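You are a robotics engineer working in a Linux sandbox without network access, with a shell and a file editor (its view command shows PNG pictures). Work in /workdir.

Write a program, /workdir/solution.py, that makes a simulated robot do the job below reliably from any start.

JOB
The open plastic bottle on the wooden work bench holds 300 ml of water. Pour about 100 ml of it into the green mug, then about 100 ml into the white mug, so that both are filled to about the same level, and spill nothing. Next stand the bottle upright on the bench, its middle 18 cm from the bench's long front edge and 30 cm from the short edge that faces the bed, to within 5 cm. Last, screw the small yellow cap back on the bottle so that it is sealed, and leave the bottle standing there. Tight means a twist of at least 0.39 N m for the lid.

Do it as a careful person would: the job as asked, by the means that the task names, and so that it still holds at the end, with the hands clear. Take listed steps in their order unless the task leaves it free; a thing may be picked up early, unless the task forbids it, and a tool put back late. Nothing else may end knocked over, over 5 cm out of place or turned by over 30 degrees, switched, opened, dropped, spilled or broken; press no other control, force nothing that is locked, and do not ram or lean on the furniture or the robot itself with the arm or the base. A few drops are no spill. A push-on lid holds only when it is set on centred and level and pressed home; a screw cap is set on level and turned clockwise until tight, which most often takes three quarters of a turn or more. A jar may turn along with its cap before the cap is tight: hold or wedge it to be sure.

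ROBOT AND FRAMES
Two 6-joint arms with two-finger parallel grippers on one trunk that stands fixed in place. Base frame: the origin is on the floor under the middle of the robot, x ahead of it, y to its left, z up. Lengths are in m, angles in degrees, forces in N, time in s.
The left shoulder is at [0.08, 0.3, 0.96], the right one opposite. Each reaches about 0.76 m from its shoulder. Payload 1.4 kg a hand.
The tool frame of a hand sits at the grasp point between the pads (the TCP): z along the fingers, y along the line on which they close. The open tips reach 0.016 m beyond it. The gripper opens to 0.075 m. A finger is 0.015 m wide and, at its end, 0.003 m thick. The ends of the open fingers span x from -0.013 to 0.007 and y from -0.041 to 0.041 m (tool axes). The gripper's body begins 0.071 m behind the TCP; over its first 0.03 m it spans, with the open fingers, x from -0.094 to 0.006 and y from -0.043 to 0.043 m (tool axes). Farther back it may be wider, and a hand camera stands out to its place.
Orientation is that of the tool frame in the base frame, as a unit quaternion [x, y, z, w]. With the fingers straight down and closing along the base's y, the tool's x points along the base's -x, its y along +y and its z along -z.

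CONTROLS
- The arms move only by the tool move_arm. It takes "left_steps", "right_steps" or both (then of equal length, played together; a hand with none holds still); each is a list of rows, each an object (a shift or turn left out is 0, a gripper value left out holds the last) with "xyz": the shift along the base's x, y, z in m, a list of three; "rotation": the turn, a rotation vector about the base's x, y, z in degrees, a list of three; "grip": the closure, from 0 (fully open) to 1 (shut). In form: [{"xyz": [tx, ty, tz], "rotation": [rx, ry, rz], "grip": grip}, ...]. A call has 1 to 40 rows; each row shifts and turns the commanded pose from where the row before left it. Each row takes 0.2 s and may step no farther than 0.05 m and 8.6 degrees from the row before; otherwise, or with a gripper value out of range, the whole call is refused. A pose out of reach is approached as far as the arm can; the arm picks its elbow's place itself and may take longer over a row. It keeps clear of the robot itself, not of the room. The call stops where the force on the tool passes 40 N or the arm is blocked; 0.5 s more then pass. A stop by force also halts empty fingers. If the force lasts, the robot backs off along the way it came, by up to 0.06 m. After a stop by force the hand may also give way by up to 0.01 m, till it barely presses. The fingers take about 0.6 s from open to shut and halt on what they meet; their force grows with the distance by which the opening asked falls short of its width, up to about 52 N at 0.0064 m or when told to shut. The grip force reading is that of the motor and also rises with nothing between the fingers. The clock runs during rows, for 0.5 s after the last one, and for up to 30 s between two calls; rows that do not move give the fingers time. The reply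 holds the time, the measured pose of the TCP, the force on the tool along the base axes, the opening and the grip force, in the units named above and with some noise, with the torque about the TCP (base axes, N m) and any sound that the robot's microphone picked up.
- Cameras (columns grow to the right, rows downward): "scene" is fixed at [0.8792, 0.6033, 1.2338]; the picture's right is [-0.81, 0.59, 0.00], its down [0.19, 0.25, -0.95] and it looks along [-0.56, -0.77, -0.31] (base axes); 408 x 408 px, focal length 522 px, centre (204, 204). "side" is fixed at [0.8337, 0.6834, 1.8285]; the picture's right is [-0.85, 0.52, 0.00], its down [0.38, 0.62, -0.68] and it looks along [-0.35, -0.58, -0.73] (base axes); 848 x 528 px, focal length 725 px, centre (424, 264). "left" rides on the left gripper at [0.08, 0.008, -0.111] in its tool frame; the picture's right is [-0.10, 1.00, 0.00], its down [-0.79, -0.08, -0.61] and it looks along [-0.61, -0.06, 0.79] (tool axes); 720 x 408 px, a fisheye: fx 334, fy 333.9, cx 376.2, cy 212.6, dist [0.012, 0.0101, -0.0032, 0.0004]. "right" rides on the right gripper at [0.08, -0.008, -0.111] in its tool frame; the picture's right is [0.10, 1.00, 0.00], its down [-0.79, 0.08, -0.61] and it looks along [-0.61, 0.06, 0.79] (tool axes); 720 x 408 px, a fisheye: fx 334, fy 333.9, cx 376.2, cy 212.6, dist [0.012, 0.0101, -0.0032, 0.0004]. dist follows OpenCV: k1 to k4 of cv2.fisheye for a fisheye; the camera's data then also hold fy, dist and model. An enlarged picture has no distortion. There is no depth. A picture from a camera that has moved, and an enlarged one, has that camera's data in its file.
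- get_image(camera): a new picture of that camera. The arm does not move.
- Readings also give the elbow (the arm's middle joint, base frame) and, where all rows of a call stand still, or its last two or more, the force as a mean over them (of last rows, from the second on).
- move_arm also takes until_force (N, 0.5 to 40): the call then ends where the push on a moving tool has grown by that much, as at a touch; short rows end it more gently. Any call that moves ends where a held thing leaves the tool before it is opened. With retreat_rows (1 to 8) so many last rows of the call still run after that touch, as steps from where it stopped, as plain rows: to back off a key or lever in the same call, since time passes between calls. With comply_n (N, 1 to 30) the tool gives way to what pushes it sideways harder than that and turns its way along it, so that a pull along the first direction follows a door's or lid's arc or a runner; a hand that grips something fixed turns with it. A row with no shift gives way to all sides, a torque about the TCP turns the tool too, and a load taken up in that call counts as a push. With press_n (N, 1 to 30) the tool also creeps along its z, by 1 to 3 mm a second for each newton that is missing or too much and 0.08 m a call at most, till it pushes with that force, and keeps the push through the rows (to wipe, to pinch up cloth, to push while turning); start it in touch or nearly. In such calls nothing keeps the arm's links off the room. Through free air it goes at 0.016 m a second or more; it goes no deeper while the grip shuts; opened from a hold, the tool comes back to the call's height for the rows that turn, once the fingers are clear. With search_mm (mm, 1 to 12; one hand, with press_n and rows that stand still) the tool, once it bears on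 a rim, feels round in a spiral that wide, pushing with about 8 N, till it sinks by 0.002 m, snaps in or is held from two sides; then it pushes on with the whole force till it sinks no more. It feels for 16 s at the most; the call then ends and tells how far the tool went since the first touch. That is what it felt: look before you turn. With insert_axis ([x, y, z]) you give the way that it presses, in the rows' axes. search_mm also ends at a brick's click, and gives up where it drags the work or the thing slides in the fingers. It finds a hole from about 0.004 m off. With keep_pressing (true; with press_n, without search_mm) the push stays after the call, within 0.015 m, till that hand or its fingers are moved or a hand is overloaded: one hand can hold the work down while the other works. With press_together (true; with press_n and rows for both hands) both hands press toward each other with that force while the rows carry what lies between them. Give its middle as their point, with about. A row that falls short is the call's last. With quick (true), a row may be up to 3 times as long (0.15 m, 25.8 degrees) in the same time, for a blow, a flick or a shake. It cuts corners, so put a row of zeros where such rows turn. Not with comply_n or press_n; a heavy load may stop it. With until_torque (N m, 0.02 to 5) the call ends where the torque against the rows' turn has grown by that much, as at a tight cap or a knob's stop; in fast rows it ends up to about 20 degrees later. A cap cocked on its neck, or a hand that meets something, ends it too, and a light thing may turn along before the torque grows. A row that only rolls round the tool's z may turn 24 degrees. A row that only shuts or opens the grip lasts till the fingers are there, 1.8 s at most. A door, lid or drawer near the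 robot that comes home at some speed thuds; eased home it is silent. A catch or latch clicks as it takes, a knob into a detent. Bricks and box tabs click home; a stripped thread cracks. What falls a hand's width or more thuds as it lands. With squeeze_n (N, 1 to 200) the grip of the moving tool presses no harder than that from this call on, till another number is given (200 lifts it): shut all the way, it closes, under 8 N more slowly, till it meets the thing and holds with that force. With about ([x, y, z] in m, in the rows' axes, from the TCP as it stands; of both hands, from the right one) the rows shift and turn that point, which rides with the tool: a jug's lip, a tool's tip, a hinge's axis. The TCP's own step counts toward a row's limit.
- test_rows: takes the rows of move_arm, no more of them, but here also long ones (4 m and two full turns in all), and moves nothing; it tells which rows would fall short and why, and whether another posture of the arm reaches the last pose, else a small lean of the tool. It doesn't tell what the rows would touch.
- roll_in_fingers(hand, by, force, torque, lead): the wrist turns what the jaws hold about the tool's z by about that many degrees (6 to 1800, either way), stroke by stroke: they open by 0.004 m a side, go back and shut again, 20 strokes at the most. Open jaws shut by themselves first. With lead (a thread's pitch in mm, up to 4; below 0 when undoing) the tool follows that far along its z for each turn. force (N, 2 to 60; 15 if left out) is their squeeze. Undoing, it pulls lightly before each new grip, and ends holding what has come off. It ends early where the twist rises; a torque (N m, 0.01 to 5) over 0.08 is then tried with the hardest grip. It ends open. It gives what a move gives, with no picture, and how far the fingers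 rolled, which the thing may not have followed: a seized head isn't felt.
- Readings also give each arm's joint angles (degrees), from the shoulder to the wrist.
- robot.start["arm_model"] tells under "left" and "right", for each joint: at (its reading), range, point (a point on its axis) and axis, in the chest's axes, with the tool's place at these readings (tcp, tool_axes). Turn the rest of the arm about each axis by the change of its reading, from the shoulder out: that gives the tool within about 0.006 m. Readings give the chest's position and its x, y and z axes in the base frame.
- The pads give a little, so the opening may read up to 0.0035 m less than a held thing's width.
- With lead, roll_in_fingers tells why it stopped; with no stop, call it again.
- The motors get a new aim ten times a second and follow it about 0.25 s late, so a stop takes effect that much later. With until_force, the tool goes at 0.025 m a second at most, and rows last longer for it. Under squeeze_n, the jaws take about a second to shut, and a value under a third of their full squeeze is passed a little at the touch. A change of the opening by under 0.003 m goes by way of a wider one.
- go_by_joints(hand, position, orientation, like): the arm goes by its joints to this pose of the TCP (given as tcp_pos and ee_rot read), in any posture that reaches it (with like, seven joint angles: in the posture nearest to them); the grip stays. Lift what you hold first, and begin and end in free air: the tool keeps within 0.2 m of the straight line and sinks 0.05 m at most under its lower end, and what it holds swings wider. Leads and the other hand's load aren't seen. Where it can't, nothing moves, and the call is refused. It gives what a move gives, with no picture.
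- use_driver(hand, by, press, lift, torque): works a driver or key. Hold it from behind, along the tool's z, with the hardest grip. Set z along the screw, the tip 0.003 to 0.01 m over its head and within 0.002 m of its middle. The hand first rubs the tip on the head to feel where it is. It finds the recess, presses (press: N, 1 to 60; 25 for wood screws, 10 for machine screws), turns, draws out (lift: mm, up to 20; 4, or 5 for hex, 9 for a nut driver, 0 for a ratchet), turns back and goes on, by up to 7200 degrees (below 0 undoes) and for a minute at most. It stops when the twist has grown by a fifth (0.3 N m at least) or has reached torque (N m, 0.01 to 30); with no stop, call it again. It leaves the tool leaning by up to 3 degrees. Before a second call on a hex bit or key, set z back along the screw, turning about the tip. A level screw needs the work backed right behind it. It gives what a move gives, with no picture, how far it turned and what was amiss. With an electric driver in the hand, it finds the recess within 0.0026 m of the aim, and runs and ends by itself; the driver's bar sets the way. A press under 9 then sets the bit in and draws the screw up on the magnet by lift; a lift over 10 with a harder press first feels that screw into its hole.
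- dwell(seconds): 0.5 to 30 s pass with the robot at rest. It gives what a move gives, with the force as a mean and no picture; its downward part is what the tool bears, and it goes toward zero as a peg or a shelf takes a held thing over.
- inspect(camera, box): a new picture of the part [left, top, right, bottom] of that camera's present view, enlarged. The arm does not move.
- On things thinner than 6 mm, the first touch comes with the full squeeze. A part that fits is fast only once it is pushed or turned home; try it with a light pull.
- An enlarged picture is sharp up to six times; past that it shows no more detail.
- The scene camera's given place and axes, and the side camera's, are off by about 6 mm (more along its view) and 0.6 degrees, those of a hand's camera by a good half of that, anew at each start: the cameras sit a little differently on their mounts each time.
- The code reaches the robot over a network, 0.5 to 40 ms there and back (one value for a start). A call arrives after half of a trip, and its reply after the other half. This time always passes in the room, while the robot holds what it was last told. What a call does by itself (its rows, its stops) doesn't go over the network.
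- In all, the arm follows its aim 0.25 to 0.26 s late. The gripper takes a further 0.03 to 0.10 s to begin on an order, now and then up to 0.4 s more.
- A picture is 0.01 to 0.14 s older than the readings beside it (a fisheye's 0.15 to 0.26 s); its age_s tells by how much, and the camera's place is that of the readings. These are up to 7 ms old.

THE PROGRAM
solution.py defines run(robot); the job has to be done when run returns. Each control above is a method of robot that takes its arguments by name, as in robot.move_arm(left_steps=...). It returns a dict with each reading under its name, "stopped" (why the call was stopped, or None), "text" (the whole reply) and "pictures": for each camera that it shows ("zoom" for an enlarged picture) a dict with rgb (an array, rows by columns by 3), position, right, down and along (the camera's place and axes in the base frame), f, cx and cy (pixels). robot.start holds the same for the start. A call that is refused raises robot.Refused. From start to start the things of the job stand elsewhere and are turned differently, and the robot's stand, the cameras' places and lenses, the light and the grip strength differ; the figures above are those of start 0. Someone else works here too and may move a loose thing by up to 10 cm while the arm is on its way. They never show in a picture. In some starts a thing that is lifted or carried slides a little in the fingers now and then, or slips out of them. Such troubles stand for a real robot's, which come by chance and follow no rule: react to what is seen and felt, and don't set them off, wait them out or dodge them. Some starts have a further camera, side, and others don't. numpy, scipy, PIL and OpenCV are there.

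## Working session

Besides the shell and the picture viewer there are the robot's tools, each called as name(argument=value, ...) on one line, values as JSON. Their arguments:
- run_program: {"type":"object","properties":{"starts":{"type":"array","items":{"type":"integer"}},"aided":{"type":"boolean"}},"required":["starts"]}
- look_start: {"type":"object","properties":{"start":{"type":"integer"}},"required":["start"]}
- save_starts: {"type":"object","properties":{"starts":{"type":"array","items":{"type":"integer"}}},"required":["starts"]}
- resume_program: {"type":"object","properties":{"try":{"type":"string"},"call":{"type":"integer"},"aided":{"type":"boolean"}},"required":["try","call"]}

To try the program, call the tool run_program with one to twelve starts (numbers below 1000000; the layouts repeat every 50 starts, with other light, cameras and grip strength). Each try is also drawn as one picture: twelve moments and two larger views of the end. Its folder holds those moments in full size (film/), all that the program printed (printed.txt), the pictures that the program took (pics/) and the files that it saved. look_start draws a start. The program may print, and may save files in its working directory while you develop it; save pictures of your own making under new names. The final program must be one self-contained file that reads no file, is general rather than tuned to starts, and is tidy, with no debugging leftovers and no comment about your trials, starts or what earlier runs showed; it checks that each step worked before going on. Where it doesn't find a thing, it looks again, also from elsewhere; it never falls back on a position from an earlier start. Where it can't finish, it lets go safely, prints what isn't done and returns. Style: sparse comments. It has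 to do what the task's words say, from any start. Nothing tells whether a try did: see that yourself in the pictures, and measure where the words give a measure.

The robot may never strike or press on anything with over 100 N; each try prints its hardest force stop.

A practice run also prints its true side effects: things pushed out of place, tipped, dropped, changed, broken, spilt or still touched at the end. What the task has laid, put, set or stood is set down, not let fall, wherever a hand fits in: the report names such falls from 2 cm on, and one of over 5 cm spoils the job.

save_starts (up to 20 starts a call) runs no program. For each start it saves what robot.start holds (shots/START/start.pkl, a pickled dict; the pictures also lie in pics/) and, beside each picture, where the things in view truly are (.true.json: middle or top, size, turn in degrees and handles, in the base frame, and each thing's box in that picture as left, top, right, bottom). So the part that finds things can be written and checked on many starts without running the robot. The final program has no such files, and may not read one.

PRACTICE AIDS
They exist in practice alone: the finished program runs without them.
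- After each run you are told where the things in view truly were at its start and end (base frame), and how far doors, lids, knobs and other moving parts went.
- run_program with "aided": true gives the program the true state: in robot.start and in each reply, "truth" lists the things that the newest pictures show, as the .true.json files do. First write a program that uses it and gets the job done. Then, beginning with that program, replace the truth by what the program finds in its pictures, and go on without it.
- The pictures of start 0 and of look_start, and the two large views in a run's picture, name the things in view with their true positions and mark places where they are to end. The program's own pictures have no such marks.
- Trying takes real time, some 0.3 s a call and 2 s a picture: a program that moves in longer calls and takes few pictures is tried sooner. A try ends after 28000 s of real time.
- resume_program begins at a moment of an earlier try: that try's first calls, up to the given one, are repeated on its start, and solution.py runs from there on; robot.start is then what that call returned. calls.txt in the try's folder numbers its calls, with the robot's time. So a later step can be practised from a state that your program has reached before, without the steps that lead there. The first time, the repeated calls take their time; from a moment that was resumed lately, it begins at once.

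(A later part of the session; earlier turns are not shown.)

```bash
cd /workdir; cat src/task.py
```

```text
# Joint angles from which each hand camera looks over the bench and at the room's straight edges.
SURVEY = {
    "left": [[-12, -26, 7, 82, 24, 24], [-75, -30, 6, 77, 48, 73], [-63, -72, 55, 38, 44, 110],
             [-24, -3, 17, 36, 36, 111], [29, 25, -42, 79, -31, 111], [40, -32, 21, 64, -21, 82],
             [40, -57, 48, 49, -59, -103], [-19, -10, 8, 69, -35, -18]],
    "right": [[59, -17, 9, 79, -34, 5], [51, -18, 22, 43, -57, -97], [97, -51, 30, 80, -71, -73],
              [-5, -57, 35, 60, -4, -75], [-16, 29, -42, 74, 18, -98], [-40, -1, 3, 63, 33, -102],
              [-12, -31, 21, 80, 41, -33], [-6, 4, 2, 81, 48, 37]]}
GOAL = (0.18, 0.30)
PORTION = 100.0
MUG_FLOOR, ML_PER_METRE = 0.0065, 3700.0
SCREWING_DIP = math.radians(42)
TIGHT = 0.62
CAP_OPENING = 0.05


class Job:
    def __init__(self, robot):
        self.body = Body(robot)
        self.scene, self.planner = self.body.scene, Planner(self.body)
        self.arms = list(self.body.arms.values())
        self.survey_pictures = []
        self.poured = dict.fromkeys(MUGS, 0.0)
        self.carrier = self.hold = self.first_hold = self.label = None
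        self.steadier = self.capper = self.cap_hold = None
        self.cap_on = None
        self.cap_turned = 0.0

    @property
    def goal(self):
        return self.scene.on_bench(*GOAL)[:2]

    @property
    def free_arms(self):
        return [arm for arm in self.arms if arm not in (self.carrier, self.steadier, self.capper)]

    # Looking

    def survey(self):
        """Look round, calibrate the arms and find the bench and the things; a repeat adds other views."""
        body, scene, pictures = self.body, self.scene, self.survey_pictures
        if not pictures:
            body.follow({arm: body.trace(arm, straight(arm.tool, raised(arm.tool, 0.1))) + [HOME] for arm in self.arms})
        share = 0.8 ** (len(pictures) // 18)
        for postures in [*zip(*[np.radians(SURVEY[arm.side]) for arm in self.arms]), (HOME, HOME)]:
            body.follow({arm: [HOME + share * (q - HOME)] for arm, q in zip(self.arms, postures)})
            pictures += [body.picture(arm) for arm in self.arms]
        scene.edges, scene.place = None, {}
        scene.learn_wood(pictures)
        scene.find_yaw(pictures)
        scene.calibrate(pictures, np.geomspace(0.06, 0.003, 12))
        scene.find_edges(pictures)
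        if scene.edges is None:
            raise Trouble("the bench's edges do not show")
        for name in THINGS:
            xy, score = scene.search(name, pictures)
            say(name, xy, score)  #DEV
            if score < 0.35:
                raise Trouble(f"the {name} does not show")
            scene.place[name] = xy
        scene.calibrate(pictures, np.array([12, 12, 8, 8, 5, 5, 2, 2, 2]) / 1000)
        for name in MUGS:
            scene.find_handle(name, pictures)
        say("survey", scene.place, self.goal)  #DEV
        pictures.clear()

    def review(self, pictures, anywhere=False):
        """Bring the things' places up to date; return the names of those seen and of those that have moved."""
        seen, moved_things = [], []
        for name, known in list(self.scene.place.items()):
            xy = self.scene.locate(name, pictures, anywhere)
            if xy is not None:
                seen.append(name)
                if np.linalg.norm(xy - known) > 0.009:
                    self.scene.place[name] = xy
                    self.scene.handle.pop(name, None)
                    moved_things.append(name)
        say("  review", len(self.body.robot.log), len(pictures), *[self.scene.scores[n] if n in self.scene.place else "-" for n in THINGS])  #DEV
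        return seen, moved_things

    def look_again(self, *needed):
        """Look at the bench from more and more places, until the needed things show."""
        pictures = []
        for attempt in range(5):
            for arm in self.free_arms:
                self.body.go(arm, self.planner.fresh_view(arm, self.scene.place[doubtful[0]], pictures) if attempt else HOME)
                pictures.append(self.body.picture(arm))
            seen, moved_things = self.review(pictures, attempt > 1)
            unsure = [name for name in MUGS if name not in self.scene.handle and not attempt]
            doubtful = [name for name in needed if name not in seen] + moved_things + unsure
            if not doubtful:
                break
        for arm in self.free_arms:
            self.body.go(arm, HOME)
        for name in set(MUGS) & set(seen) - set(self.scene.handle):
            self.scene.find_handle(name, pictures)
        for name in needed:
            if name not in seen:
                raise Trouble(f"the {name} does not show")
            self.scene.place[name] = self.scene.measure(name, self.scene.place[name], pictures)[0]

    def watch(self):
        """Make sure that what is held is still in the hand and that nothing has been moved."""
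        if self.carrier:
            self.check_hold()
        if self.capper and self.cap_hold is not None:
            self.check_cap_held()
        seen, moved_things = self.review([self.body.picture(arm) for arm in self.free_arms]) if self.free_arms else ([], [])
        if moved_things:
            raise Trouble(f"the {moved_things[0]} is not where it was")
        return seen

    def travel(self, arm, path, speed=1.0):
        """Follow a path, near the things in short legs with a look after each."""
        if path is None:
            raise Trouble(f"the {arm.side} arm has no clear way")
        while len(path) > 1:
            centres, radii = arm_balls(arm, path[0])
            gap = min((gap - radii).min() for gap in self.body.gaps_to_things(centres).values())
            covered = [np.linalg.norm(arm.tool_at(q)[:3, 3] - arm.tool_at(path[0])[:3, 3]) for q in path]
            end = next((k for k, length in enumerate(covered) if length > max(0.045, gap - 0.06)), len(path) - 1)
            self.body.move(arm, path[1:end + 1], speed)
            path = path[end:]
            self.watch()

    def sight(self, name, T, pictures, least, slack=0.006):
        """A thing's pose as one hand camera's close pictures show it."""
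        T, share, shown = fit_pose(name, T, pictures, NEARBY, slack)
        newest = fit_pose(name, T, pictures[-1:], NEARBY / 10, 0.001)[1]
        say("  sight", len(self.body.robot.log), name, T[:3, 3], share, newest, shown)  #DEV
        if newest < least:
            raise Trouble(f"the {name} does not show where it should")
        return T

    # The bottle

    def grip_bottle(self, arm, grip, squeeze):
        body, bottle = self.body, standing(self.scene.place["bottle"])
        body.set_grip(arm, 0.075)
        self.travel(arm, body.route(arm, arm.joints_for(backed_off(grip, 0.085, 0.02))))
        for distance in (0.045, 0.0):
            self.sight("label", bottle, [body.close_up(arm, apply(bottle, 0.085 * UP), 0.055)], 0.0)
            body.line(arm, backed_off(grip, distance))
        body.set_grip(arm, 0, squeeze_n=squeeze)
        say("grip", arm.side, arm.opening, arm.squeeze, truth(body, "water bottle"))  #DEV
        if not 0.048 < arm.opening < 0.068:
            body.set_grip(arm, 0.075)
            raise Trouble("the fingers have missed the bottle")

    def let_go(self, arm):
        """Open a hand at the bottle and take it away."""
        body = self.body
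        body.relax(arm)
        body.set_grip(arm, 0.075)
        start = arm.tool
        for steps in ([(0.045, 0), (0.085, 0.02)], [(0.03, 0.05), (0.07, 0.08)], [(0, 0.15)], [(0.04, 0.15)]):
            path = body.trace(arm, straight(start, *[backed_off(start, *step) for step in steps]))
            if path and body.is_clear(arm, path, 0.004, ["bottle"]):
                body.move(arm, path, 0.4)
                return

    def take_bottle(self, arm):
        """Get the bottle into this hand, by way of the bench if the other one has it or alone reaches it."""
        body, planner, other = self.body, self.planner, self.body.other(arm)
        if self.carrier is arm:
            return
        if not self.carrier and not planner.bottle_grips(arm, self.scene.place["bottle"], CARRYING):
            self.pick_up_bottle(other)
        if self.carrier:
            near = ((other.tool @ self.hold)[:2, 3] + 2 * self.goal) / 3
            self.stand_bottle(planner.handover_place(other, squared_up(self.hold), near, self.goal))
        self.pick_up_bottle(arm)

    def pick_up_bottle(self, arm):
        body, xy = self.body, self.scene.place["bottle"]
        self.grip_bottle(arm, first(self.planner.bottle_grips(arm, xy, CARRYING), "the bottle is out of reach"), 35)
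        self.carrier, self.hold = arm, inverse(arm.tool) @ turned(standing(xy), yaw_of(arm.tool))
        self.hold[1, 3] -= apply(self.hold, GRIP_HEIGHT * UP)[1]
        self.first_hold = self.hold
        self.label = LabelPrint(self.label_picture(), self.hold)
        del self.scene.place["bottle"]
        self.weigh_in()
        body.line(arm, raised(arm.tool, 0.02), 0.3, 0.004)
        self.check_hold()

    def weigh_in(self):
        self.carrier.held = bottle_balls(self.hold)
        self.carrier.load = (0.32 - sum(self.poured.values()) / 1000, apply(self.hold, 0.065 * UP))

    def label_picture(self):
        return self.body.close_up(self.carrier, apply(self.carrier.tool @ self.first_hold, 0.075 * UP), 0.058)

    def check_hold(self):
        hold, agreement = self.label.follow(self.label_picture(), self.hold)
        change = inverse(self.first_hold) @ hold
        slide = np.linalg.norm(apply(change, GRIP_HEIGHT * UP) - GRIP_HEIGHT * UP)
        say("  hold", len(self.body.robot.log), agreement, slide, math.degrees(math.acos(min(1, change[2, 2]))), self.carrier.opening, apply(self.carrier.tool @ hold, 0.1065 * UP), truth(self.body, "water bottle"))  #DEV
        if agreement > 0.3:
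            self.hold = hold
            self.weigh_in()
        if agreement < 0.55 or slide > 0.012 or change[2, 2] < math.cos(0.12) or self.carrier.opening < 0.045:
            raise Slipped("the bottle has slipped in the fingers")

    def stand_bottle(self, xy):
        arm = self.carrier
        paths = (self.planner.carry(arm, raised(grip, 0.02))
                 for grip in self.planner.bottle_grips(arm, xy, [squared_up(self.hold)])[:6])
        self.travel(arm, next(filter(None, paths), None), 0.6)
        self.put_down()

    def put_down(self):
        """Lower the bottle until the bench bears it, and leave it there."""
        body, arm = self.body, self.carrier
        hold = squared_up(self.hold)
        grip = turned(standing(apply(arm.tool @ hold, GRIP_HEIGHT * UP)), yaw_of(arm.tool)) @ inverse(hold)
        body.line(arm, raised(grip, 0.006), 0.2, 0.003)
        for sink in np.arange(0.001, 0.03, 0.005):
            height = arm.tool[2, 3]
            arm.load = (arm.load[0] * 0.4, arm.load[1])
            body.move(arm, body.trace(arm, [raised(grip, -sink)]), 0.1)
            say("  down", sink, arm.tool[2, 3] - grip[2, 3], truth(body, "water bottle"))  #DEV
            if arm.tool[2, 3] > max(height - 0.0015, grip[2, 3] - sink + 0.003):
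                break
        self.scene.place["bottle"] = (arm.tool @ hold)[:2, 3]
        self.carrier, arm.load, arm.held = None, NO_LOAD, arm.held[:0]
        self.let_go(arm)
        say("stood", self.scene.place["bottle"], truth(body, "water bottle"))  #DEV
        self.look_again("bottle")

    def place_bottle(self):
        xy = self.planner.final_place(self.goal)
        if self.carrier or np.linalg.norm(self.scene.place["bottle"] - xy) > 0.01:
            arms = sorted(self.arms, key=lambda arm: arm is not self.carrier)
            holds = {arm: [squared_up(self.hold)] if arm is self.carrier else CARRYING for arm in arms}
            self.take_bottle(first([arm for arm in arms if self.planner.bottle_grips(arm, xy, holds[arm])],
                                   "the bottle's place is out of reach"))
            self.stand_bottle(xy)
        if np.linalg.norm(self.scene.place["bottle"] - self.goal) > 0.043:
            raise Trouble("the bottle does not stand at its place")

    # Pouring

    def fill(self, name):
        planner, body = self.planner, self.body
        earlier = [volume for mug, volume in self.poured.items() if mug != name and volume]
        portion = np.mean([PORTION, *earlier])
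        if self.poured[name] > portion - 6:
            return
        usual = self.carrier or body.arms["right"]
        merits = {arm: planner.pouring(arm, name, squared_up(self.hold) if arm is self.carrier else CARRYING[0])[0]
                  for arm in self.arms}
        if not max(merits.values()):
            raise Trouble(f"there is no way to pour into the {name}")
        arm = max(self.arms, key=lambda arm: merits[arm] * (1.15 if arm is usual else 1))
        self.take_bottle(arm)
        _, way, view = planner.pouring(arm, name, squared_up(self.hold))
        if way is None:
            raise Trouble(f"this grip gives no way to pour into the {name}")
        say("fill", name, arm.side, _, *merits.values(), np.degrees([way.azimuth, way.spin]))  #DEV
        self.travel(arm, planner.carry(arm, way.bottle(0) @ inverse(squared_up(self.hold))), 0.6)
        body.go(body.other(arm), view)
        body.robot.checkpoint("pour", (self, name, way, portion))  #DEV
        pour = Pour(self, name, way)
        try:
            pour.run(portion)
        finally:
            pour.right_bottle()
        body.go(body.other(arm), HOME)

    # The cap

    def take_cap(self):
        body, xy = self.body, self.scene.place["bottle"]
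        options = [(len(grips), (arm, grips[0])) for arm in self.arms for grips in [self.planner.cap_grips(arm)]
                   if grips and self.planner.steadying_grips(body.other(arm), xy, dip_of(grips[0]))]
        arm, grip = first(best_first(options), "the cap is out of reach")
        body.set_grip(arm, 0.055)
        self.travel(arm, body.route(arm, arm.joints_for(backed_off(grip, 0.01, 0.05))))
        cap, pictures = standing(self.scene.place["cap"]), []
        for height, within in ((0.025, 0.003), (0.008, 0.002), (0.0, 0.0008)):
            pictures.append(body.close_up(arm, apply(cap, 0.006 * UP), 0.032))
            cap = self.sight("cap", cap, pictures, 0.25, 0.008)
            grip = cap_grip(cap[:3, 3], yaw_of(grip), dip_of(grip))
            body.line(arm, raised(grip, height), 0.2, within)
        body.set_grip(arm, 0, squeeze_n=40)
        self.capper, self.cap_hold = arm, inverse(arm.tool) @ turned(cap, yaw_of(grip))
        self.cap_hold[1, 3] = 0
        say("cap", arm.side, arm.opening, self.cap_hold[:3, 3], math.degrees(dip_of(grip)), truth(body, "lid"))  #DEV
        self.check_cap_held()
        del self.scene.place["cap"]
        arm.held = np.array([[*apply(self.cap_hold, 0.006 * UP), CAP_RADIUS]])
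        body.line(arm, backed_off(grip, 0.005, 0.03), 0.3, 0.01)
        self.check_cap_held()

    def check_cap_held(self):
        arm = self.capper
        if not 0.026 < arm.opening < 0.035:
            self.scene.place.setdefault("cap", arm.tool[:2, 3])
            self.capper, self.cap_hold, arm.held = None, None, arm.held[:0]
            raise Trouble("the cap is not in the fingers")

    def steady_bottle(self, arm, dip):
        grips = self.planner.steadying_grips(arm, self.scene.place["bottle"], dip)
        self.grip_bottle(arm, first(grips, "there is no room to hold the bottle"), 200)
        self.steadier = arm

    def neck_picture(self, bottle):
        return self.body.close_up(self.capper, apply(bottle, 0.209 * UP), 0.032)

    def seat_cap(self):
        """Lower the cap onto the neck along a narrow helix, so that it finds its way over the rim."""
        body, arm, xy = self.body, self.capper, self.scene.place["bottle"]
        yaws = self.planner.stroke(arm, xy, dip_of(inverse(self.cap_hold)), self.steadier.joints)
        yaw = first(yaws[len(yaws) // 2:], "there is no room at the bottle's neck")
        bottle, pictures = standing(xy), []

        def over_neck(ahead, aside, height):
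            return turned(bottle, yaw) @ pose(np.eye(3), [ahead, aside, BOTTLE_HEIGHT + height]) @ inverse(self.cap_hold)

        self.travel(arm, body.route(arm, arm.joints_for(over_neck(0, 0, 0.04))))
        for ahead in (-0.0015, -0.004, 0.001, -0.0025, 0.0, -0.006, 0.003):
            for height in (0.012, 0.004):
                pictures.append(self.neck_picture(bottle))
                bottle = self.sight("ring", bottle, pictures[-2:], 0.25)
                body.line(arm, over_neck(ahead, 0, height), 0.15, 0.2 * height)
            self.check_cap_held()
            share = np.linspace(0, 1, 36)
            helix = circle_points(0.0035 * np.minimum(ramp(share, 0.1, 0.6), ramp(-share, -1, -0.85)),
                                  0.004 - 0.016 * share, 32 * share)
            body.play(arm, [over_neck(*point) for point in helix])
            pictures.append(self.neck_picture(bottle))
            cap = self.sight("cap", arm.tool @ self.cap_hold, pictures[-1:], 0.0, 0.003)
            sunk = self.sight("ring", bottle, pictures[-1:], 0.0)[2, 3] + BOTTLE_HEIGHT - cap[2, 3]
            say("seat", ahead, sunk, (arm.tool @ self.cap_hold)[:3, 3], truth(body, "lid"), truth(body, "water bottle"))  #DEV
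            if sunk > 0.0045:
                self.cap_on, self.cap_hold, arm.held = (arm.tool @ self.cap_hold)[:3, 3], None, arm.held[:0]
                return
            body.line(arm, over_neck(0, 0, 0.04), 0.15, 0.01)
        raise Trouble("the cap does not go onto the neck")

    def twist(self):
        """The torque on the cap, as the mean of what the two wrists read about the bottle's axis."""
        about = [arm.torque[2] + np.cross(arm.tool[:3, 3] - self.cap_on, arm.force)[2] for arm in (self.capper, self.steadier)]
        self.about = np.array(about)  #DEV
        return (about[0] - about[1]) / 2

    def screw_cap(self):
        """Turn the cap clockwise stroke by stroke, in smaller steps once it resists."""
        body, arm = self.body, self.capper
        yaws = self.planner.stroke(arm, self.cap_on[:2], SCREWING_DIP, self.steadier.joints)
        if len(yaws) < 4:
            raise Trouble("there is no room to turn the cap")
        spare = max(len(yaws) - 13, 0) // 2
        begin, end = yaws[spare], yaws[-1 - spare]
        while self.cap_turned < math.radians(900):
            body.relax(arm)
            body.set_grip(arm, CAP_OPENING)
            swing = np.linspace([yaw_of(arm.tool), dip_of(arm.tool)], [begin, SCREWING_DIP], 12)
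            body.move(arm, body.trace(arm, [cap_grip(self.cap_on, *angles) for angles in swing]), 0.7)
            picture = body.close_up(arm, self.cap_on + 0.003 * UP, 0.032)
            cap = self.sight("cap", pose(np.eye(3), self.cap_on), [picture], 0.2, 0.004)
            self.cap_on = self.cap_on + rot_z(begin) @ ((cap[:3, 3] - self.cap_on) @ rot_z(begin) * [0.2, 1, 1])
            body.settle(arm, cap_grip(self.cap_on, begin, SCREWING_DIP), 0.0012)
            body.set_grip(arm, 0, squeeze_n=200)
            if not 0.026 < arm.opening < 0.035:
                raise Trouble("the fingers have missed the cap")
            yaw = begin
            while yaw > end + 0.01:
                step = min(0.14 if self.twist() < 0.22 else 0.045, yaw - end)
                yaw, self.cap_turned = yaw - step, self.cap_turned + step
                body.move(arm, body.trace(arm, [cap_grip(self.cap_on - 0.003 * UP, yaw, SCREWING_DIP)]), 0.5)
                say("  turn", round(math.degrees(self.cap_turned)), self.twist(), self.about, truth(body, "lid"), truth(body, "water bottle"))  #DEV
                if self.twist() > TIGHT:
                    return
        raise Trouble("the cap does not get tight")

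    def free_hands(self):
        if self.capper and self.cap_hold is None:
            arm, self.capper = self.capper, None
            self.body.relax(arm)
            self.body.set_grip(arm, CAP_OPENING)
            self.body.line(arm, backed_off(arm.tool, 0.01, 0.04), 0.3, 0.01)
            self.body.go(arm, HOME)
        if self.steadier:
            arm, self.steadier = self.steadier, None
            self.let_go(arm)

    def close_bottle(self):
        if self.cap_on is None:
            if not self.capper:
                self.take_cap()
            self.body.go(self.capper, HOME)
            self.steady_bottle(self.body.other(self.capper), dip_of(inverse(self.cap_hold)))
            self.body.robot.checkpoint("seat", self)  #DEV
            self.seat_cap()
        self.screw_cap()
        self.free_hands()
        self.look_again("bottle")

    # Troubles

    def recover(self):
        self.free_hands()
        if "bottle" in self.scene.place:
            for arm in self.free_arms:
                if np.linalg.norm(arm.tool[:3, 3] - apply(standing(self.scene.place["bottle"]), 0.085 * UP)) < 0.06:
                    self.let_go(arm)
        self.look_again()

    def persist(self, step, *arguments):
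        """Do a step; after a trouble, get clear, look again and begin it anew."""
        trouble = None
        for _ in range(3):
            try:
                if isinstance(trouble, Slipped):
                    self.put_down()
                elif trouble and step != self.survey:
                    self.recover()
                return step(*arguments)
            except Trouble as error:
                print(f"Trouble: {error}.")
                say("TROUBLE", len(self.body.robot.log), error)  #DEV
                trouble = error
        raise trouble


class Pour:
    """Tips the bottle over a mug, while the other hand's camera watches the water rise."""

    def __init__(self, job, name, way):
        self.job, self.body, self.name, self.way = job, job.body, name, way
        self.arm, self.watcher = job.carrier, job.body.other(job.carrier)
        self.mug = standing(job.scene.place[name])
        self.tilt, self.drift = 0.0, np.zeros(3)

    def tip(self, tilt, speed):
        """Tip the bottle to this many degrees, and learn how far its mouth then is from where it should be."""
        hold = squared_up(self.job.hold)
        tilts = np.radians(np.linspace(self.tilt, tilt, 2 + int(abs(tilt - self.tilt) / 4))[1:])
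        poses = [moved(self.way.bottle(t) @ inverse(hold), self.drift) for t in tilts]
        self.body.move(self.arm, self.body.trace(self.arm, poses), speed)
        self.tilt = tilt
        miss = apply(self.way.bottle(tilts[-1]) - self.arm.tool @ hold, BOTTLE_HEIGHT * UP)
        self.drift = np.clip(self.drift + 0.5 * (miss - miss.clip(-0.001, 0.001)), -0.02, 0.02)
        self.miss = miss  #DEV

    def volume(self):
        """Millilitres that the mug is seen to hold, or None."""
        picture = self.body.close_up(self.watcher, apply(self.mug, 0.065 * UP), 0.072)
        self.mug = self.job.sight(self.name, self.mug, [picture], 0.2)
        if np.linalg.norm(self.mug[:2, 3] - self.way.mug) > 0.011:
            raise Trouble(f"the {self.name} is not where it was")
        level = water_level(picture, self.mug, bottle_balls(self.arm.tool @ self.job.hold))
        say("  level", self.body.reply["time"], self.tilt, math.degrees(math.acos((self.arm.tool @ self.job.hold)[2, 2])), level and (level - MUG_FLOOR) * ML_PER_METRE, picture.steps.max(), getattr(self, "miss", 0), truth(self.body, "water bottle"))  #DEV
        return None if level is None else (level - MUG_FLOOR) * ML_PER_METRE

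    def trickle(self, portion):
        """Tip on slowly until the water that is under way will make up the portion."""
        job, history = self.job, []
        for count in range(90):
            volume = self.volume()
            if volume is not None:
                history.append((self.body.reply["time"], volume))
                job.poured[self.name] = volume
                job.weigh_in()
            flow = np.clip(np.polyfit(*zip(*history[-4:]), 1)[0], 0, 15) if len(history) > 2 else 4.0
            missing = portion - job.poured[self.name]
            if missing < 0.8 * flow:
                return
            if self.tilt > self.brim_tilt(missing) + 4:
                raise Trouble(f"the water does not show in the {self.name}")
            if count % 4 == 3 and missing > 25:
                job.check_hold()
            self.tip(self.tilt + np.clip((missing - 3 * flow) / 120, 0.08, 0.45), 0.3)

    def brim_tilt(self, more=0.0):
        """The tilt at which the water stands at the bottle's lip, once so much more has run out."""
        return 81.5 + (sum(self.job.poured.values()) + more) / 21

    def run(self, portion):
        self.volume()
        for tilt in (50, 68, 74):
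            self.tip(tilt, 0.5)
            self.job.check_hold()
            self.volume()
        resume = self.brim_tilt() - 2.5
        for _ in range(4):
            self.tip(resume, 0.12)
            self.trickle(portion)
            resume = self.tilt - 1.0
            self.tip(self.tilt - 9, 0.8)
            self.body.wait(2.0)
            volumes = [volume for volume in (self.volume(), self.volume()) if volume is not None]
            self.job.poured[self.name] = np.mean(volumes or [self.job.poured[self.name]])
            if self.job.poured[self.name] > portion - 6:
                print(f"The {self.name} holds about {self.job.poured[self.name]:.0f} ml.")
                return
        raise Trouble(f"the {self.name} is still short of water")

    def right_bottle(self):
        self.tip(0, 0.5)


def run(robot):
    robot = Logged(robot)  #DEV
    job = Job(robot)
    steps = [("find the things", job.survey),
             ("pour into the green mug", job.fill, "green mug"),
             ("pour into the white mug", job.fill, "white mug"),
             ("stand the bottle at its place", job.place_bottle),
             ("screw the cap on", job.close_bottle)]
    try:
        while steps:
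            job.persist(*steps[0][1:])
            steps.pop(0)
            robot.checkpoint(f"step{5 - len(steps)}", job)  #DEV
    except (Trouble, robot.Refused) as error:
        print(f"Giving up: {error}. Not done: {', '.join(step[0] for step in steps)}.")
    finally:  #DEV
        robot.save()  #DEV
```

```bash
cd /workdir; cat src/kin.py src/arm.py src/plan.py
```

```text
import math
import time
from functools import cached_property

import cv2
import numpy as np
from scipy import ndimage
from scipy.linalg import block_diag
from scipy.optimize import least_squares
from scipy.spatial.transform import Rotation

UP = np.array([0.0, 0.0, 1.0])
SIDES = ("left", "right")
SIGN = {"left": 1.0, "right": -1.0}
OTHER = {"left": "right", "right": "left"}

SHOULDER_Z = 0.96
UPPER_ARM = 0.264
FOREARM = (0.245, 0.06)
WRIST_LINK = 0.074
WRIST_TO_TCP = np.array([0.044, 0.0, 0.1663])
TOOL_AT_ZERO = np.array([[0.0, 0.0, 1.0], [0.0, 1.0, 0.0], [-1.0, 0.0, 0.0]])
JOINT_LOW = np.radians([-140.0, -88.0, -72.0, -88.0, -88.0, -118.0])
JOINT_HIGH = np.radians([140.0, 118.0, 85.0, 88.0, 88.0, 118.0])


def unit(v):
    v = np.asarray(v, float)
    return v / np.linalg.norm(v, axis=-1, keepdims=True)


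def rot_x(a):
    c, s = math.cos(a), math.sin(a)
    return np.array([[1.0, 0.0, 0.0], [0.0, c, -s], [0.0, s, c]])


def rot_y(a):
    c, s = math.cos(a), math.sin(a)
    return np.array([[c, 0.0, s], [0.0, 1.0, 0.0], [-s, 0.0, c]])


def rot_z(a):
    c, s = math.cos(a), math.sin(a)
    return np.array([[c, -s, 0.0], [s, c, 0.0], [0.0, 0.0, 1.0]])


def rot_vec(v):
    return cv2.Rodrigues(np.asarray(v, float))[0]


def rot_log(R):
    return Rotation.from_matrix(R).as_rotvec()


def pose(R, p):
    T = np.eye(4)
    T[:3, :3] = R
    T[:3, 3] = p
    return T


def inverse(T):
    return pose(T[:3, :3].T, -T[:3, :3].T @ T[:3, 3])


def apply(T, points):
    return np.asarray(points, float) @ T[:3, :3].T + T[:3, 3]


def heading(yaw, dip):
    """Tool axes with level jaws, the fingers pointing toward yaw and dipping below the horizon."""
    return rot_z(yaw) @ rot_y(dip) @ TOOL_AT_ZERO


def joints_from_reading(side, reading):
    q = np.radians(np.array(reading, float)[[0, 1, 3, 4, 5, 6]] - [0, 0, 90, 0, 90, 0])
    s = -SIGN[side]
    return q * [s, 1, 1, 1, -s, s]


def chain(side, q):
    """Tool pose, and the points and axes of the six joints."""
    base = np.array([0.06, 0.3 * SIGN[side], SHOULDER_Z])
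    R1 = rot_z(q[0])
    shoulder = base + 0.02 * R1[:, 0]
    R2 = R1 @ rot_y(q[1])
    elbow = shoulder + UPPER_ARM * R2[:, 2]
    R3 = R2 @ rot_y(q[2])
    knuckle = elbow + FOREARM[0] * R3[:, 0] + FOREARM[1] * R3[:, 2]
    R4 = R3 @ rot_y(q[3])
    wrist = knuckle + WRIST_LINK * R4[:, 0]
    R = R4 @ rot_z(q[4]) @ rot_x(q[5]) @ TOOL_AT_ZERO
    points = np.array([base, shoulder, elbow, knuckle, wrist, wrist])
    axes = np.array([UP, R1[:, 1], R1[:, 1], R1[:, 1], R4[:, 2], R[:, 2]])
    return pose(R, wrist + R @ WRIST_TO_TCP), points, axes


def forward(side, q):
    return chain(side, q)[0]


def solve_joints(side, T):
    """Joint angles for a tool pose, or None where the arm is too short."""
    R = T[:3, :3]
    w = T[:3, 3] - R @ WRIST_TO_TCP - [0.06, 0.3 * SIGN[side], SHOULDER_Z]
    yaw = math.atan2(w[1], w[0])
    M = rot_z(-yaw) @ R @ TOOL_AT_ZERO.T
    pitch = math.atan2(-M[2, 0], M[0, 0])
    swing = math.asin(max(-1.0, min(1.0, M[1, 0])))
    roll = math.atan2(-M[1, 2], M[1, 1])
    r = math.hypot(w[0], w[1]) - 0.02 - WRIST_LINK * math.cos(pitch)
    h = w[2] + WRIST_LINK * math.sin(pitch)
    fore = math.hypot(*FOREARM)
    c = (r * r + h * h - UPPER_ARM ** 2 - fore ** 2) / (2 * UPPER_ARM * fore)
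    if abs(c) >= 1:
        return None
    bend = math.acos(c)
    lift = math.atan2(r, h) - math.atan2(fore * math.sin(bend), UPPER_ARM + fore * c)
    elbow = bend - math.atan2(*FOREARM)
    return np.array([yaw, lift, elbow, pitch - lift - elbow, swing, roll])


def joint_margin(q):
    if q is None:
        return -math.pi
    return float(min((q - JOINT_LOW).min(), (JOINT_HIGH - q).min()))


def pose_difference(A, B):
    return np.r_[rot_log(A[:3, :3] @ B[:3, :3].T), A[:3, 3] - B[:3, 3]]


def shifted(T, change):
    return pose(rot_vec(change[:3]) @ T[:3, :3], T[:3, 3] + change[3:])


JOINT_PLAY = np.radians([0.14, 0.03, 0.03, 0.03, 0.05, 0.04])
JOINT_SAG = np.radians([0.0, 0.04, 0.055, 0.28, 0.6, 0.4])
JOINT_FRICTION = np.radians([0.12, 0.55, 0.45, 0.25, 0.1, 0.18])
JOINT_STIFFNESS = np.array([80.0, 80.0, 80.0, 9.5, 9.5, 9.5])
NO_LOAD = (0.0, np.zeros(3))
# Spread of an arm model's parameters: joint offsets, camera turn, camera shift, base shift.
MODEL_PRIOR = np.r_[np.radians([0.4, 0.4, 0.4, 2.5, 2.5, 2.5, 0.22, 0.22, 0.22]), 0.003, 0.003, 0.006, [0.02] * 3]


class Arm:
    """One arm: what its motors read, and a fitted model of where its hand truly is."""

    def __init__(self, side, start):
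        self.side = side
        self.model = np.zeros(len(MODEL_PRIOR))
        self.load = NO_LOAD
        self.held = np.zeros((0, 4))
        self.wood = None
        self.play, self.wind_up = np.zeros(6), np.zeros(6)
        self.q = joints_from_reading(side, start[side + "_joint angles"])
        self.read(start)
        self.aim = self.q.copy()
        self.start_torque = self.gravity_torque(self.q, self.load)
        tool, points, axes = chain(side, self.q)
        self.lens = start["pictures"][side]
        self.given_mount = inverse(tool) @ camera_pose(self.lens)
        fingertip_error = np.c_[np.cross(axes, tool[:3, 3] - points).T, np.zeros((3, 6)), np.eye(3)]
        self.prior = np.r_[np.diag(1 / MODEL_PRIOR), fingertip_error / 0.003]

    def read(self, reply, passed=()):
        side = self.side
        q = joints_from_reading(side, reply[side + "_joint angles"])
        T, points, axes = chain(side, q)
        J = np.cross(axes, T[:3, 3] - points).T
        q = q + J.T @ np.linalg.solve(J @ J.T + 0.05 * np.eye(3), reply[side + "_tcp_pos"] - T[:3, 3])
        for step in [np.where(np.abs(p - q) > 0.02, p, np.nan) for p in passed] + [q]:
            step = np.where(np.isnan(step), self.q, step)
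            self.play = np.clip(self.play - (step - self.q), -JOINT_PLAY, JOINT_PLAY)
            self.q = step
        self.opening = reply[side + "_grip_width"]
        self.squeeze = reply[side + "_grasp_force"]
        self.force = np.array(reply[side + "_ft_force"], float)
        self.torque = np.array(reply[side + "_wrist_torque"], float)

    def gravity_torque(self, q, load):
        T, P, axes = chain(self.side, q)
        masses = np.array([1.2, 1.0, 0.45, 0.4, 0.7, load[0]])
        centres = np.array([(P[1] + P[2]) / 2, (P[2] + P[3]) / 2, (P[3] + P[4]) / 2, P[4],
                            P[4] + 0.07 * axes[5], apply(T, load[1])])
        levers = np.array([masses[max(j - 1, 0):] @ (centres[max(j - 1, 0):] - P[j]) for j in range(6)])
        return 9.81 * (levers[:, 0] * axes[:, 1] - levers[:, 1] * axes[:, 0])

    def joint_error(self, q, load):
        return self.model[:6] + JOINT_SAG * (self.gravity_torque(q, load) - self.start_torque)

    def motor_angles(self, joints):
        """What to ask of the motors so that the loaded arm comes to rest at these joint angles."""
        q = joints - self.model[:6]
        burden = self.gravity_torque(joints, self.load) - self.gravity_torque(joints, NO_LOAD)
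        return joints - self.joint_error(q, self.load) - burden / JOINT_STIFFNESS

    def tool_at(self, joints):
        return pose(np.eye(3), self.model[12:]) @ forward(self.side, joints)

    def joints_for(self, tool):
        return solve_joints(self.side, pose(np.eye(3), -self.model[12:]) @ tool)

    @property
    def joints(self):
        return self.q + self.joint_error(self.q, self.load) + self.play

    @property
    def tool(self):
        return self.tool_at(self.joints)

    @property
    def mount_error(self):
        return pose(rot_vec(self.model[6:9]), self.model[9:12])

    @property
    def mount(self):
        return self.given_mount @ self.mount_error

    def bearing(self, point):
        return math.atan2(point[1] - 0.3 * SIGN[self.side], point[0] - 0.06)

    def camera(self, picture):
        """True pose of the camera for a picture, and its derivative by the model's parameters."""
        joints = picture.q + self.joint_error(picture.q, picture.load) + picture.play
        tool, points, axes = chain(self.side, joints)
        T = tool @ inverse(forward(self.side, picture.q)) @ picture.given @ self.mount_error
        J = np.zeros((6, len(MODEL_PRIOR)))
        J[:, :6] = np.c_[axes, np.cross(axes, T[:3, 3] - points)].T
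        J[:3, 6:9] = J[3:, 9:12] = T[:3, :3]
        J[3:, 12:] = np.eye(3)
        T[:3, 3] += self.model[12:]
        return T, J


HOME = np.radians([0, -10, -3, 80, 0, 0])
JOINT_RESERVE = math.radians(2.5)
POSE_SCALE = np.repeat([0.06, 1.0], 3)


class Trouble(Exception):
    pass


class Slipped(Trouble):
    pass


def hand_balls(opening):
    """Balls (x, y, z, radius) in the tool frame that cover a gripper and its camera."""
    half = opening / 2
    finger = [(0.003, 0.0015, 0.012, 0.005), (-0.002, 0.003, 0.0, 0.01), (-0.004, 0.006, -0.02, 0.012),
              (-0.025, 0.007, -0.022, 0.012), (-0.004, 0.01, -0.04, 0.012), (-0.045, 0.011, -0.04, 0.012)]
    finger += [(x, 0.014, -0.059, 0.015) for x in (-0.004, -0.03, -0.055, -0.08)]
    return np.array([(x, s * (half + y), z, r) for x, y, z, r in finger for s in (-1, 1)]
                    + [(x, y, -0.077, 0.015) for x in (-0.084, -0.044, -0.004) for y in (-0.033, 0.033)]
                    + [(-0.076, 0, -0.09, 0.022)] + [(-0.044, 0, z, 0.033) for z in (-0.11, -0.14, -0.175)]
                    + [(x, 0, -0.122, 0.011) for x in (0.0, 0.02, 0.04, 0.06)] + [(0.086, 0, -0.121, 0.021)])


def arm_balls(arm, joints, opening=None, carried=True):
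    tool, points, axes = chain(arm.side, joints)
    local = np.r_[hand_balls(arm.opening if opening is None else opening), arm.held[:len(arm.held) * carried]]
    links = np.r_[np.linspace(points[2], points[3], 5), [points[4] + 0.06 * axes[4], points[3] + 0.04 * axes[4]]]
    centres = np.r_[apply(tool, local[:, :3]), links] + arm.model[12:]
    return centres, np.r_[local[:, 3], [0.044] * len(links)]


def gap_to_box(points, low, high):
    out = np.maximum(np.array(low) - points, points - np.array(high))
    return np.linalg.norm(out.clip(0), axis=1) + out.max(1).clip(None, 0)


def gap_to_post(points, xy, radius, height):
    flat = np.c_[np.linalg.norm(points[:, :2] - xy, axis=1), points[:, 2]]
    return gap_to_box(flat, (-1, 0), (radius, BENCH_Z + height))


def blend(A, B, count):
    change = pose_difference(B, A)
    return [shifted(A, change * t) for t in np.linspace(0, 1, count + 1)[1:]]


def straight(*poses):
    """Poses about 1.5 cm or 5 degrees apart along straight lines through the given ones."""
    out = [poses[0]]
    for A, B in zip(poses, poses[1:]):
        change = pose_difference(B, A)
        out += blend(A, B, 1 + int(max(np.linalg.norm(change[:3]) / 0.09, np.linalg.norm(change[3:]) / 0.015)))
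    return out


def raised(T, height):
    return pose(T[:3, :3], T[:3, 3] + height * UP)


class Body:
    """Moves the arms along paths of true joint angles and takes the hand cameras' pictures."""

    def __init__(self, robot):
        self.robot = robot
        self.arms = {side: Arm(side, robot.start) for side in SIDES}
        self.scene = Scene(self.arms)
        self.reply = robot.start

    def other(self, arm):
        return self.arms[OTHER[arm.side]]

    def send(self, aims, grip=None, **options):
        """Play motor angles, one row each."""
        count = len(next(iter(aims.values())))
        for first in range(0, count, 40):
            rows = {}
            for arm, angles in aims.items():
                poses = [forward(arm.side, q) for q in [arm.aim, *angles[first:first + 40]]]
                steps = [pose_difference(B, A) for A, B in zip(poses, poses[1:])]
                rows[arm.side + "_steps"] = [{"xyz": s[3:].tolist(), "rotation": np.degrees(s[:3]).tolist(),
                                              **({} if grip is None else {"grip": float(grip)})} for s in steps]
            self.reply = self.robot.move_arm(**rows, **options)
            stopped = self.reply["stopped"]
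            for arm in self.arms.values():
                played = aims[arm][first:first + 40] if arm in aims and not stopped else []
                lag = arm.aim - arm.q
                arm.read(self.reply, played)
                if arm in aims:
                    arm.aim = arm.q.copy() if stopped else np.array(played[-1])
                arm.wind_up = np.clip(arm.wind_up + arm.aim - arm.q - lag, -JOINT_FRICTION, JOINT_FRICTION)
            self.robot.note(aim={a: self.arms[a].aim for a in SIDES}, tool={a: self.arms[a].tool for a in SIDES})  #DEV
            if stopped:
                raise Trouble(f"a move was stopped: {stopped}")

    def follow(self, paths, speed=1.0):
        """Ease along paths of true joint angles, both arms together if both have one."""
        tracks = {}
        for arm, path in paths.items():
            angles = np.array([arm.aim] + [arm.motor_angles(q) for q in path])
            effort = (np.abs(np.diff(angles, axis=0)) @ [1.5, 1.2, 1.0, 0.8, 0.8, 0.8]) / (0.1 * speed)
            tracks[arm] = angles, np.r_[0, np.cumsum(effort + 1e-9)]
        count = max(1, int(0.6 * max(effort[-1] for _, effort in tracks.values())))
        while True:
            pace = np.minimum(np.minimum(np.arange(count), np.arange(count)[::-1]) + 1, 3)
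            share = np.cumsum(pace) / pace.sum()
            aims = {arm: np.array([np.interp(share * effort[-1], effort, column) for column in angles.T]).T
                    for arm, (angles, effort) in tracks.items()}
            poses = [[forward(arm.side, q) for q in [arm.aim, *angles]] for arm, angles in aims.items()]
            steps = np.array([pose_difference(B, A) for line in poses for A, B in zip(line, line[1:])])
            excess = (np.linalg.norm(steps.reshape(-1, 2, 3), axis=2) / [0.145, 0.045]).max() / speed
            if excess <= 1:
                return self.send(aims)
            count = math.ceil(count * excess)

    def move(self, arm, path, speed=1.0):
        if path is None:
            raise Trouble(f"the {arm.side} arm has no way there")
        self.follow({arm: path}, speed)

    def settle(self, arm, tool, within=0.001, tries=6):
        """Correct the command until the soft joints have truly brought the tool to its pose."""
        wanted = arm.joints_for(tool)
        for _ in range(tries * (wanted is not None)):
            miss = pose_difference(tool, arm.tool) * POSE_SCALE
            if np.linalg.norm(miss.reshape(2, 3), axis=1).max() < within:
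                return
            T, points, axes = chain(arm.side, arm.joints)
            J = np.c_[axes, np.cross(axes, T[:3, 3] - points)].T * POSE_SCALE[:, None]
            step = np.linalg.solve(J.T @ J + np.diag((6 * JOINT_FRICTION) ** 2), J.T @ miss)
            step += 0.6 * ramp(np.abs(step), 0.001, 0.004) * (np.sign(step) * JOINT_FRICTION - arm.wind_up)
            nominal = arm.motor_angles(wanted)
            self.send({arm: [np.clip(arm.aim + np.clip(step, -0.03, 0.03), nominal - 0.09, nominal + 0.09)]})

    def line(self, arm, tool, speed=0.3, within=0.0015):
        self.move(arm, self.trace(arm, straight(arm.tool, tool)[1:]), speed)
        self.settle(arm, tool, within)

    def play(self, arm, poses):
        """Pass through tool poses, one row each."""
        path = self.trace(arm, poses)
        if path is None:
            raise Trouble(f"the {arm.side} arm has no way there")
        self.send({arm: [arm.motor_angles(q) for q in path]})

    def relax(self, arm):
        self.move(arm, [arm.joints], 0.3)

    def set_grip(self, arm, opening, **options):
        self.send({arm: [arm.aim] * 2}, float(np.clip(1 - opening / 0.075, 0, 1)), **options)

    def wait(self, seconds):
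        self.reply = self.robot.dwell(seconds=seconds)
        for arm in self.arms.values():
            arm.read(self.reply)

    def picture(self, arm):
        return Picture(self.robot.get_image(camera=arm.side)["pictures"][arm.side], arm, self.other(arm))

    def close_up(self, arm, point, radius):
        lens = Picture(arm.lens, arm, self.other(arm))
        lens.T = arm.tool @ arm.mount
        rows, cols = lens.rgb.shape[:2]
        distance = np.linalg.norm(point - lens.eye)
        half = min(radius * lens.focal[0] / distance, rows / 2 - 1)
        centre = np.clip(lens.project(point), half, [cols - half, rows - half])
        reply = self.robot.inspect(camera=arm.side, box=np.r_[centre - half, centre + half].round().tolist())
        return Picture(reply["pictures"]["zoom"], arm, self.other(arm), distance + 0.3 * radius)

    def gaps_to_things(self, centres):
        scene, gaps = self.scene, {}
        for name, xy in scene.place.items():
            if name == "bottle":
                gaps[name] = np.minimum(gap_to_post(centres, xy, BOTTLE_RADIUS, 0.16),
                                        gap_to_post(centres, xy, 0.019, BOTTLE_HEIGHT + 0.004))
            elif name == "cap":
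                gaps[name] = gap_to_post(centres, xy, CAP_RADIUS, CAP_HEIGHT)
            elif name in scene.handle:
                handle = xy + 0.058 * rot_z(scene.handle[name])[:2, 0]
                gaps[name] = np.minimum(gap_to_post(centres, xy, MUG_RADIUS, MUG_HEIGHT),
                                        gap_to_post(centres, handle, 0.02, 0.085))
            else:
                gaps[name] = gap_to_post(centres, xy, 0.078, MUG_HEIGHT)
        return gaps

    def clearance(self, arm, joints, ignore=(), opening=None, other_joints=None):
        """Smallest gap between an arm, with what it holds, and everything else."""
        scene, other = self.scene, self.other(arm)
        centres, radii = arm_balls(arm, joints, opening, "load" not in ignore)
        local = (centres - scene.on_bench(0, 0)) @ rot_z(scene.yaw)
        gaps = {"bench": local[:, 2] + 0.01,
                "drawers": gap_to_box(local, (0.45, 0.0, 0.0), (1.0, 0.34, 0.21)),
                "back of the bench": gap_to_box(local, (0.56, -1.0, 0.0), (1.0, 2.0, 2.0)),
                "stand": gap_to_box(centres, (-1.0, -0.45, 0.0), (0.16, 0.45, 0.92)),
                "mast": gap_to_post(centres, (0.0, 0.0), 0.05, 2.0), **self.gaps_to_things(centres)}
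        if "other arm" not in ignore:
            other_joints = other.q + other.model[:6] if other_joints is None else other_joints
            theirs, sizes = arm_balls(other, other_joints, carried="load" not in ignore)
            gaps["other arm"] = (np.linalg.norm(centres[:, None] - theirs, axis=2) - sizes).min(1) - 0.01
        return min(float((gap - radii).min()) for name, gap in gaps.items() if name not in ignore)

    def reserve(self, arm, joints):
        return -math.pi if joints is None else joint_margin(joints - arm.model[:6])

    def trace(self, arm, poses):
        """Joint angles for a list of tool poses, or None if one of them is out of reach."""
        path = []
        for T in poses:
            path.append(arm.joints_for(T))
            if self.reserve(arm, path[-1]) < (JOINT_RESERVE if len(path) > 3 else 0):
                return None
        return path

    def is_clear(self, arm, path, gap=0.02, ignore=()):
        """Whether a path keeps the gap, or near its ends at least the gap that they have."""
        ends = [self.clearance(arm, q, ignore) - 0.004 for q in (path[0], path[-1])]
        for k, q in enumerate(path):
            needed = min(gap, ends[0] + 0.002 * k, ends[1] + 0.002 * (len(path) - 1 - k))
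            if self.clearance(arm, q, ignore) < needed:
                return False
        return True

    def route(self, arm, goal):
        """A clear way by the joints, straight or over one or two other postures."""
        start = arm.joints
        lifts = [[q] + [j for j in (arm.joints_for(raised(arm.tool_at(q), h)) for h in (0.06, 0.12, 0.2))
                        if self.reserve(arm, j) > JOINT_RESERVE] for q in (start, goal)]
        options = [[a, b] for a in lifts[0] for b in lifts[1]]
        options += [[a, HOME, b] for a, b in options]
        chance = np.random.default_rng(0)
        for k in range(300):
            via = (start + goal) / 2 + chance.normal(0, 0.15 + k / 500, 6)
            if self.reserve(arm, via) > JOINT_RESERVE:
                options.append([lifts[0][k % len(lifts[0])], via, lifts[1][k // 4 % len(lifts[1])]])
        options = [np.array([start, *vias, goal]) for vias in options]
        for corners in sorted(options, key=lambda c: np.linalg.norm(np.diff(c, axis=0), axis=1).sum()):
            path = [start] + [q for a, b in zip(corners, corners[1:])
                              for q in np.linspace(a, b, 1 + math.ceil(np.abs(b - a).max() / 0.05))[1:]]
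            if self.is_clear(arm, path):
                return path
        raise Trouble(f"the {arm.side} arm has no clear way")

    def go(self, arm, goal):
        if np.abs(arm.joints - goal).max() > 0.03:
            self.move(arm, self.route(arm, goal)[1:])
```

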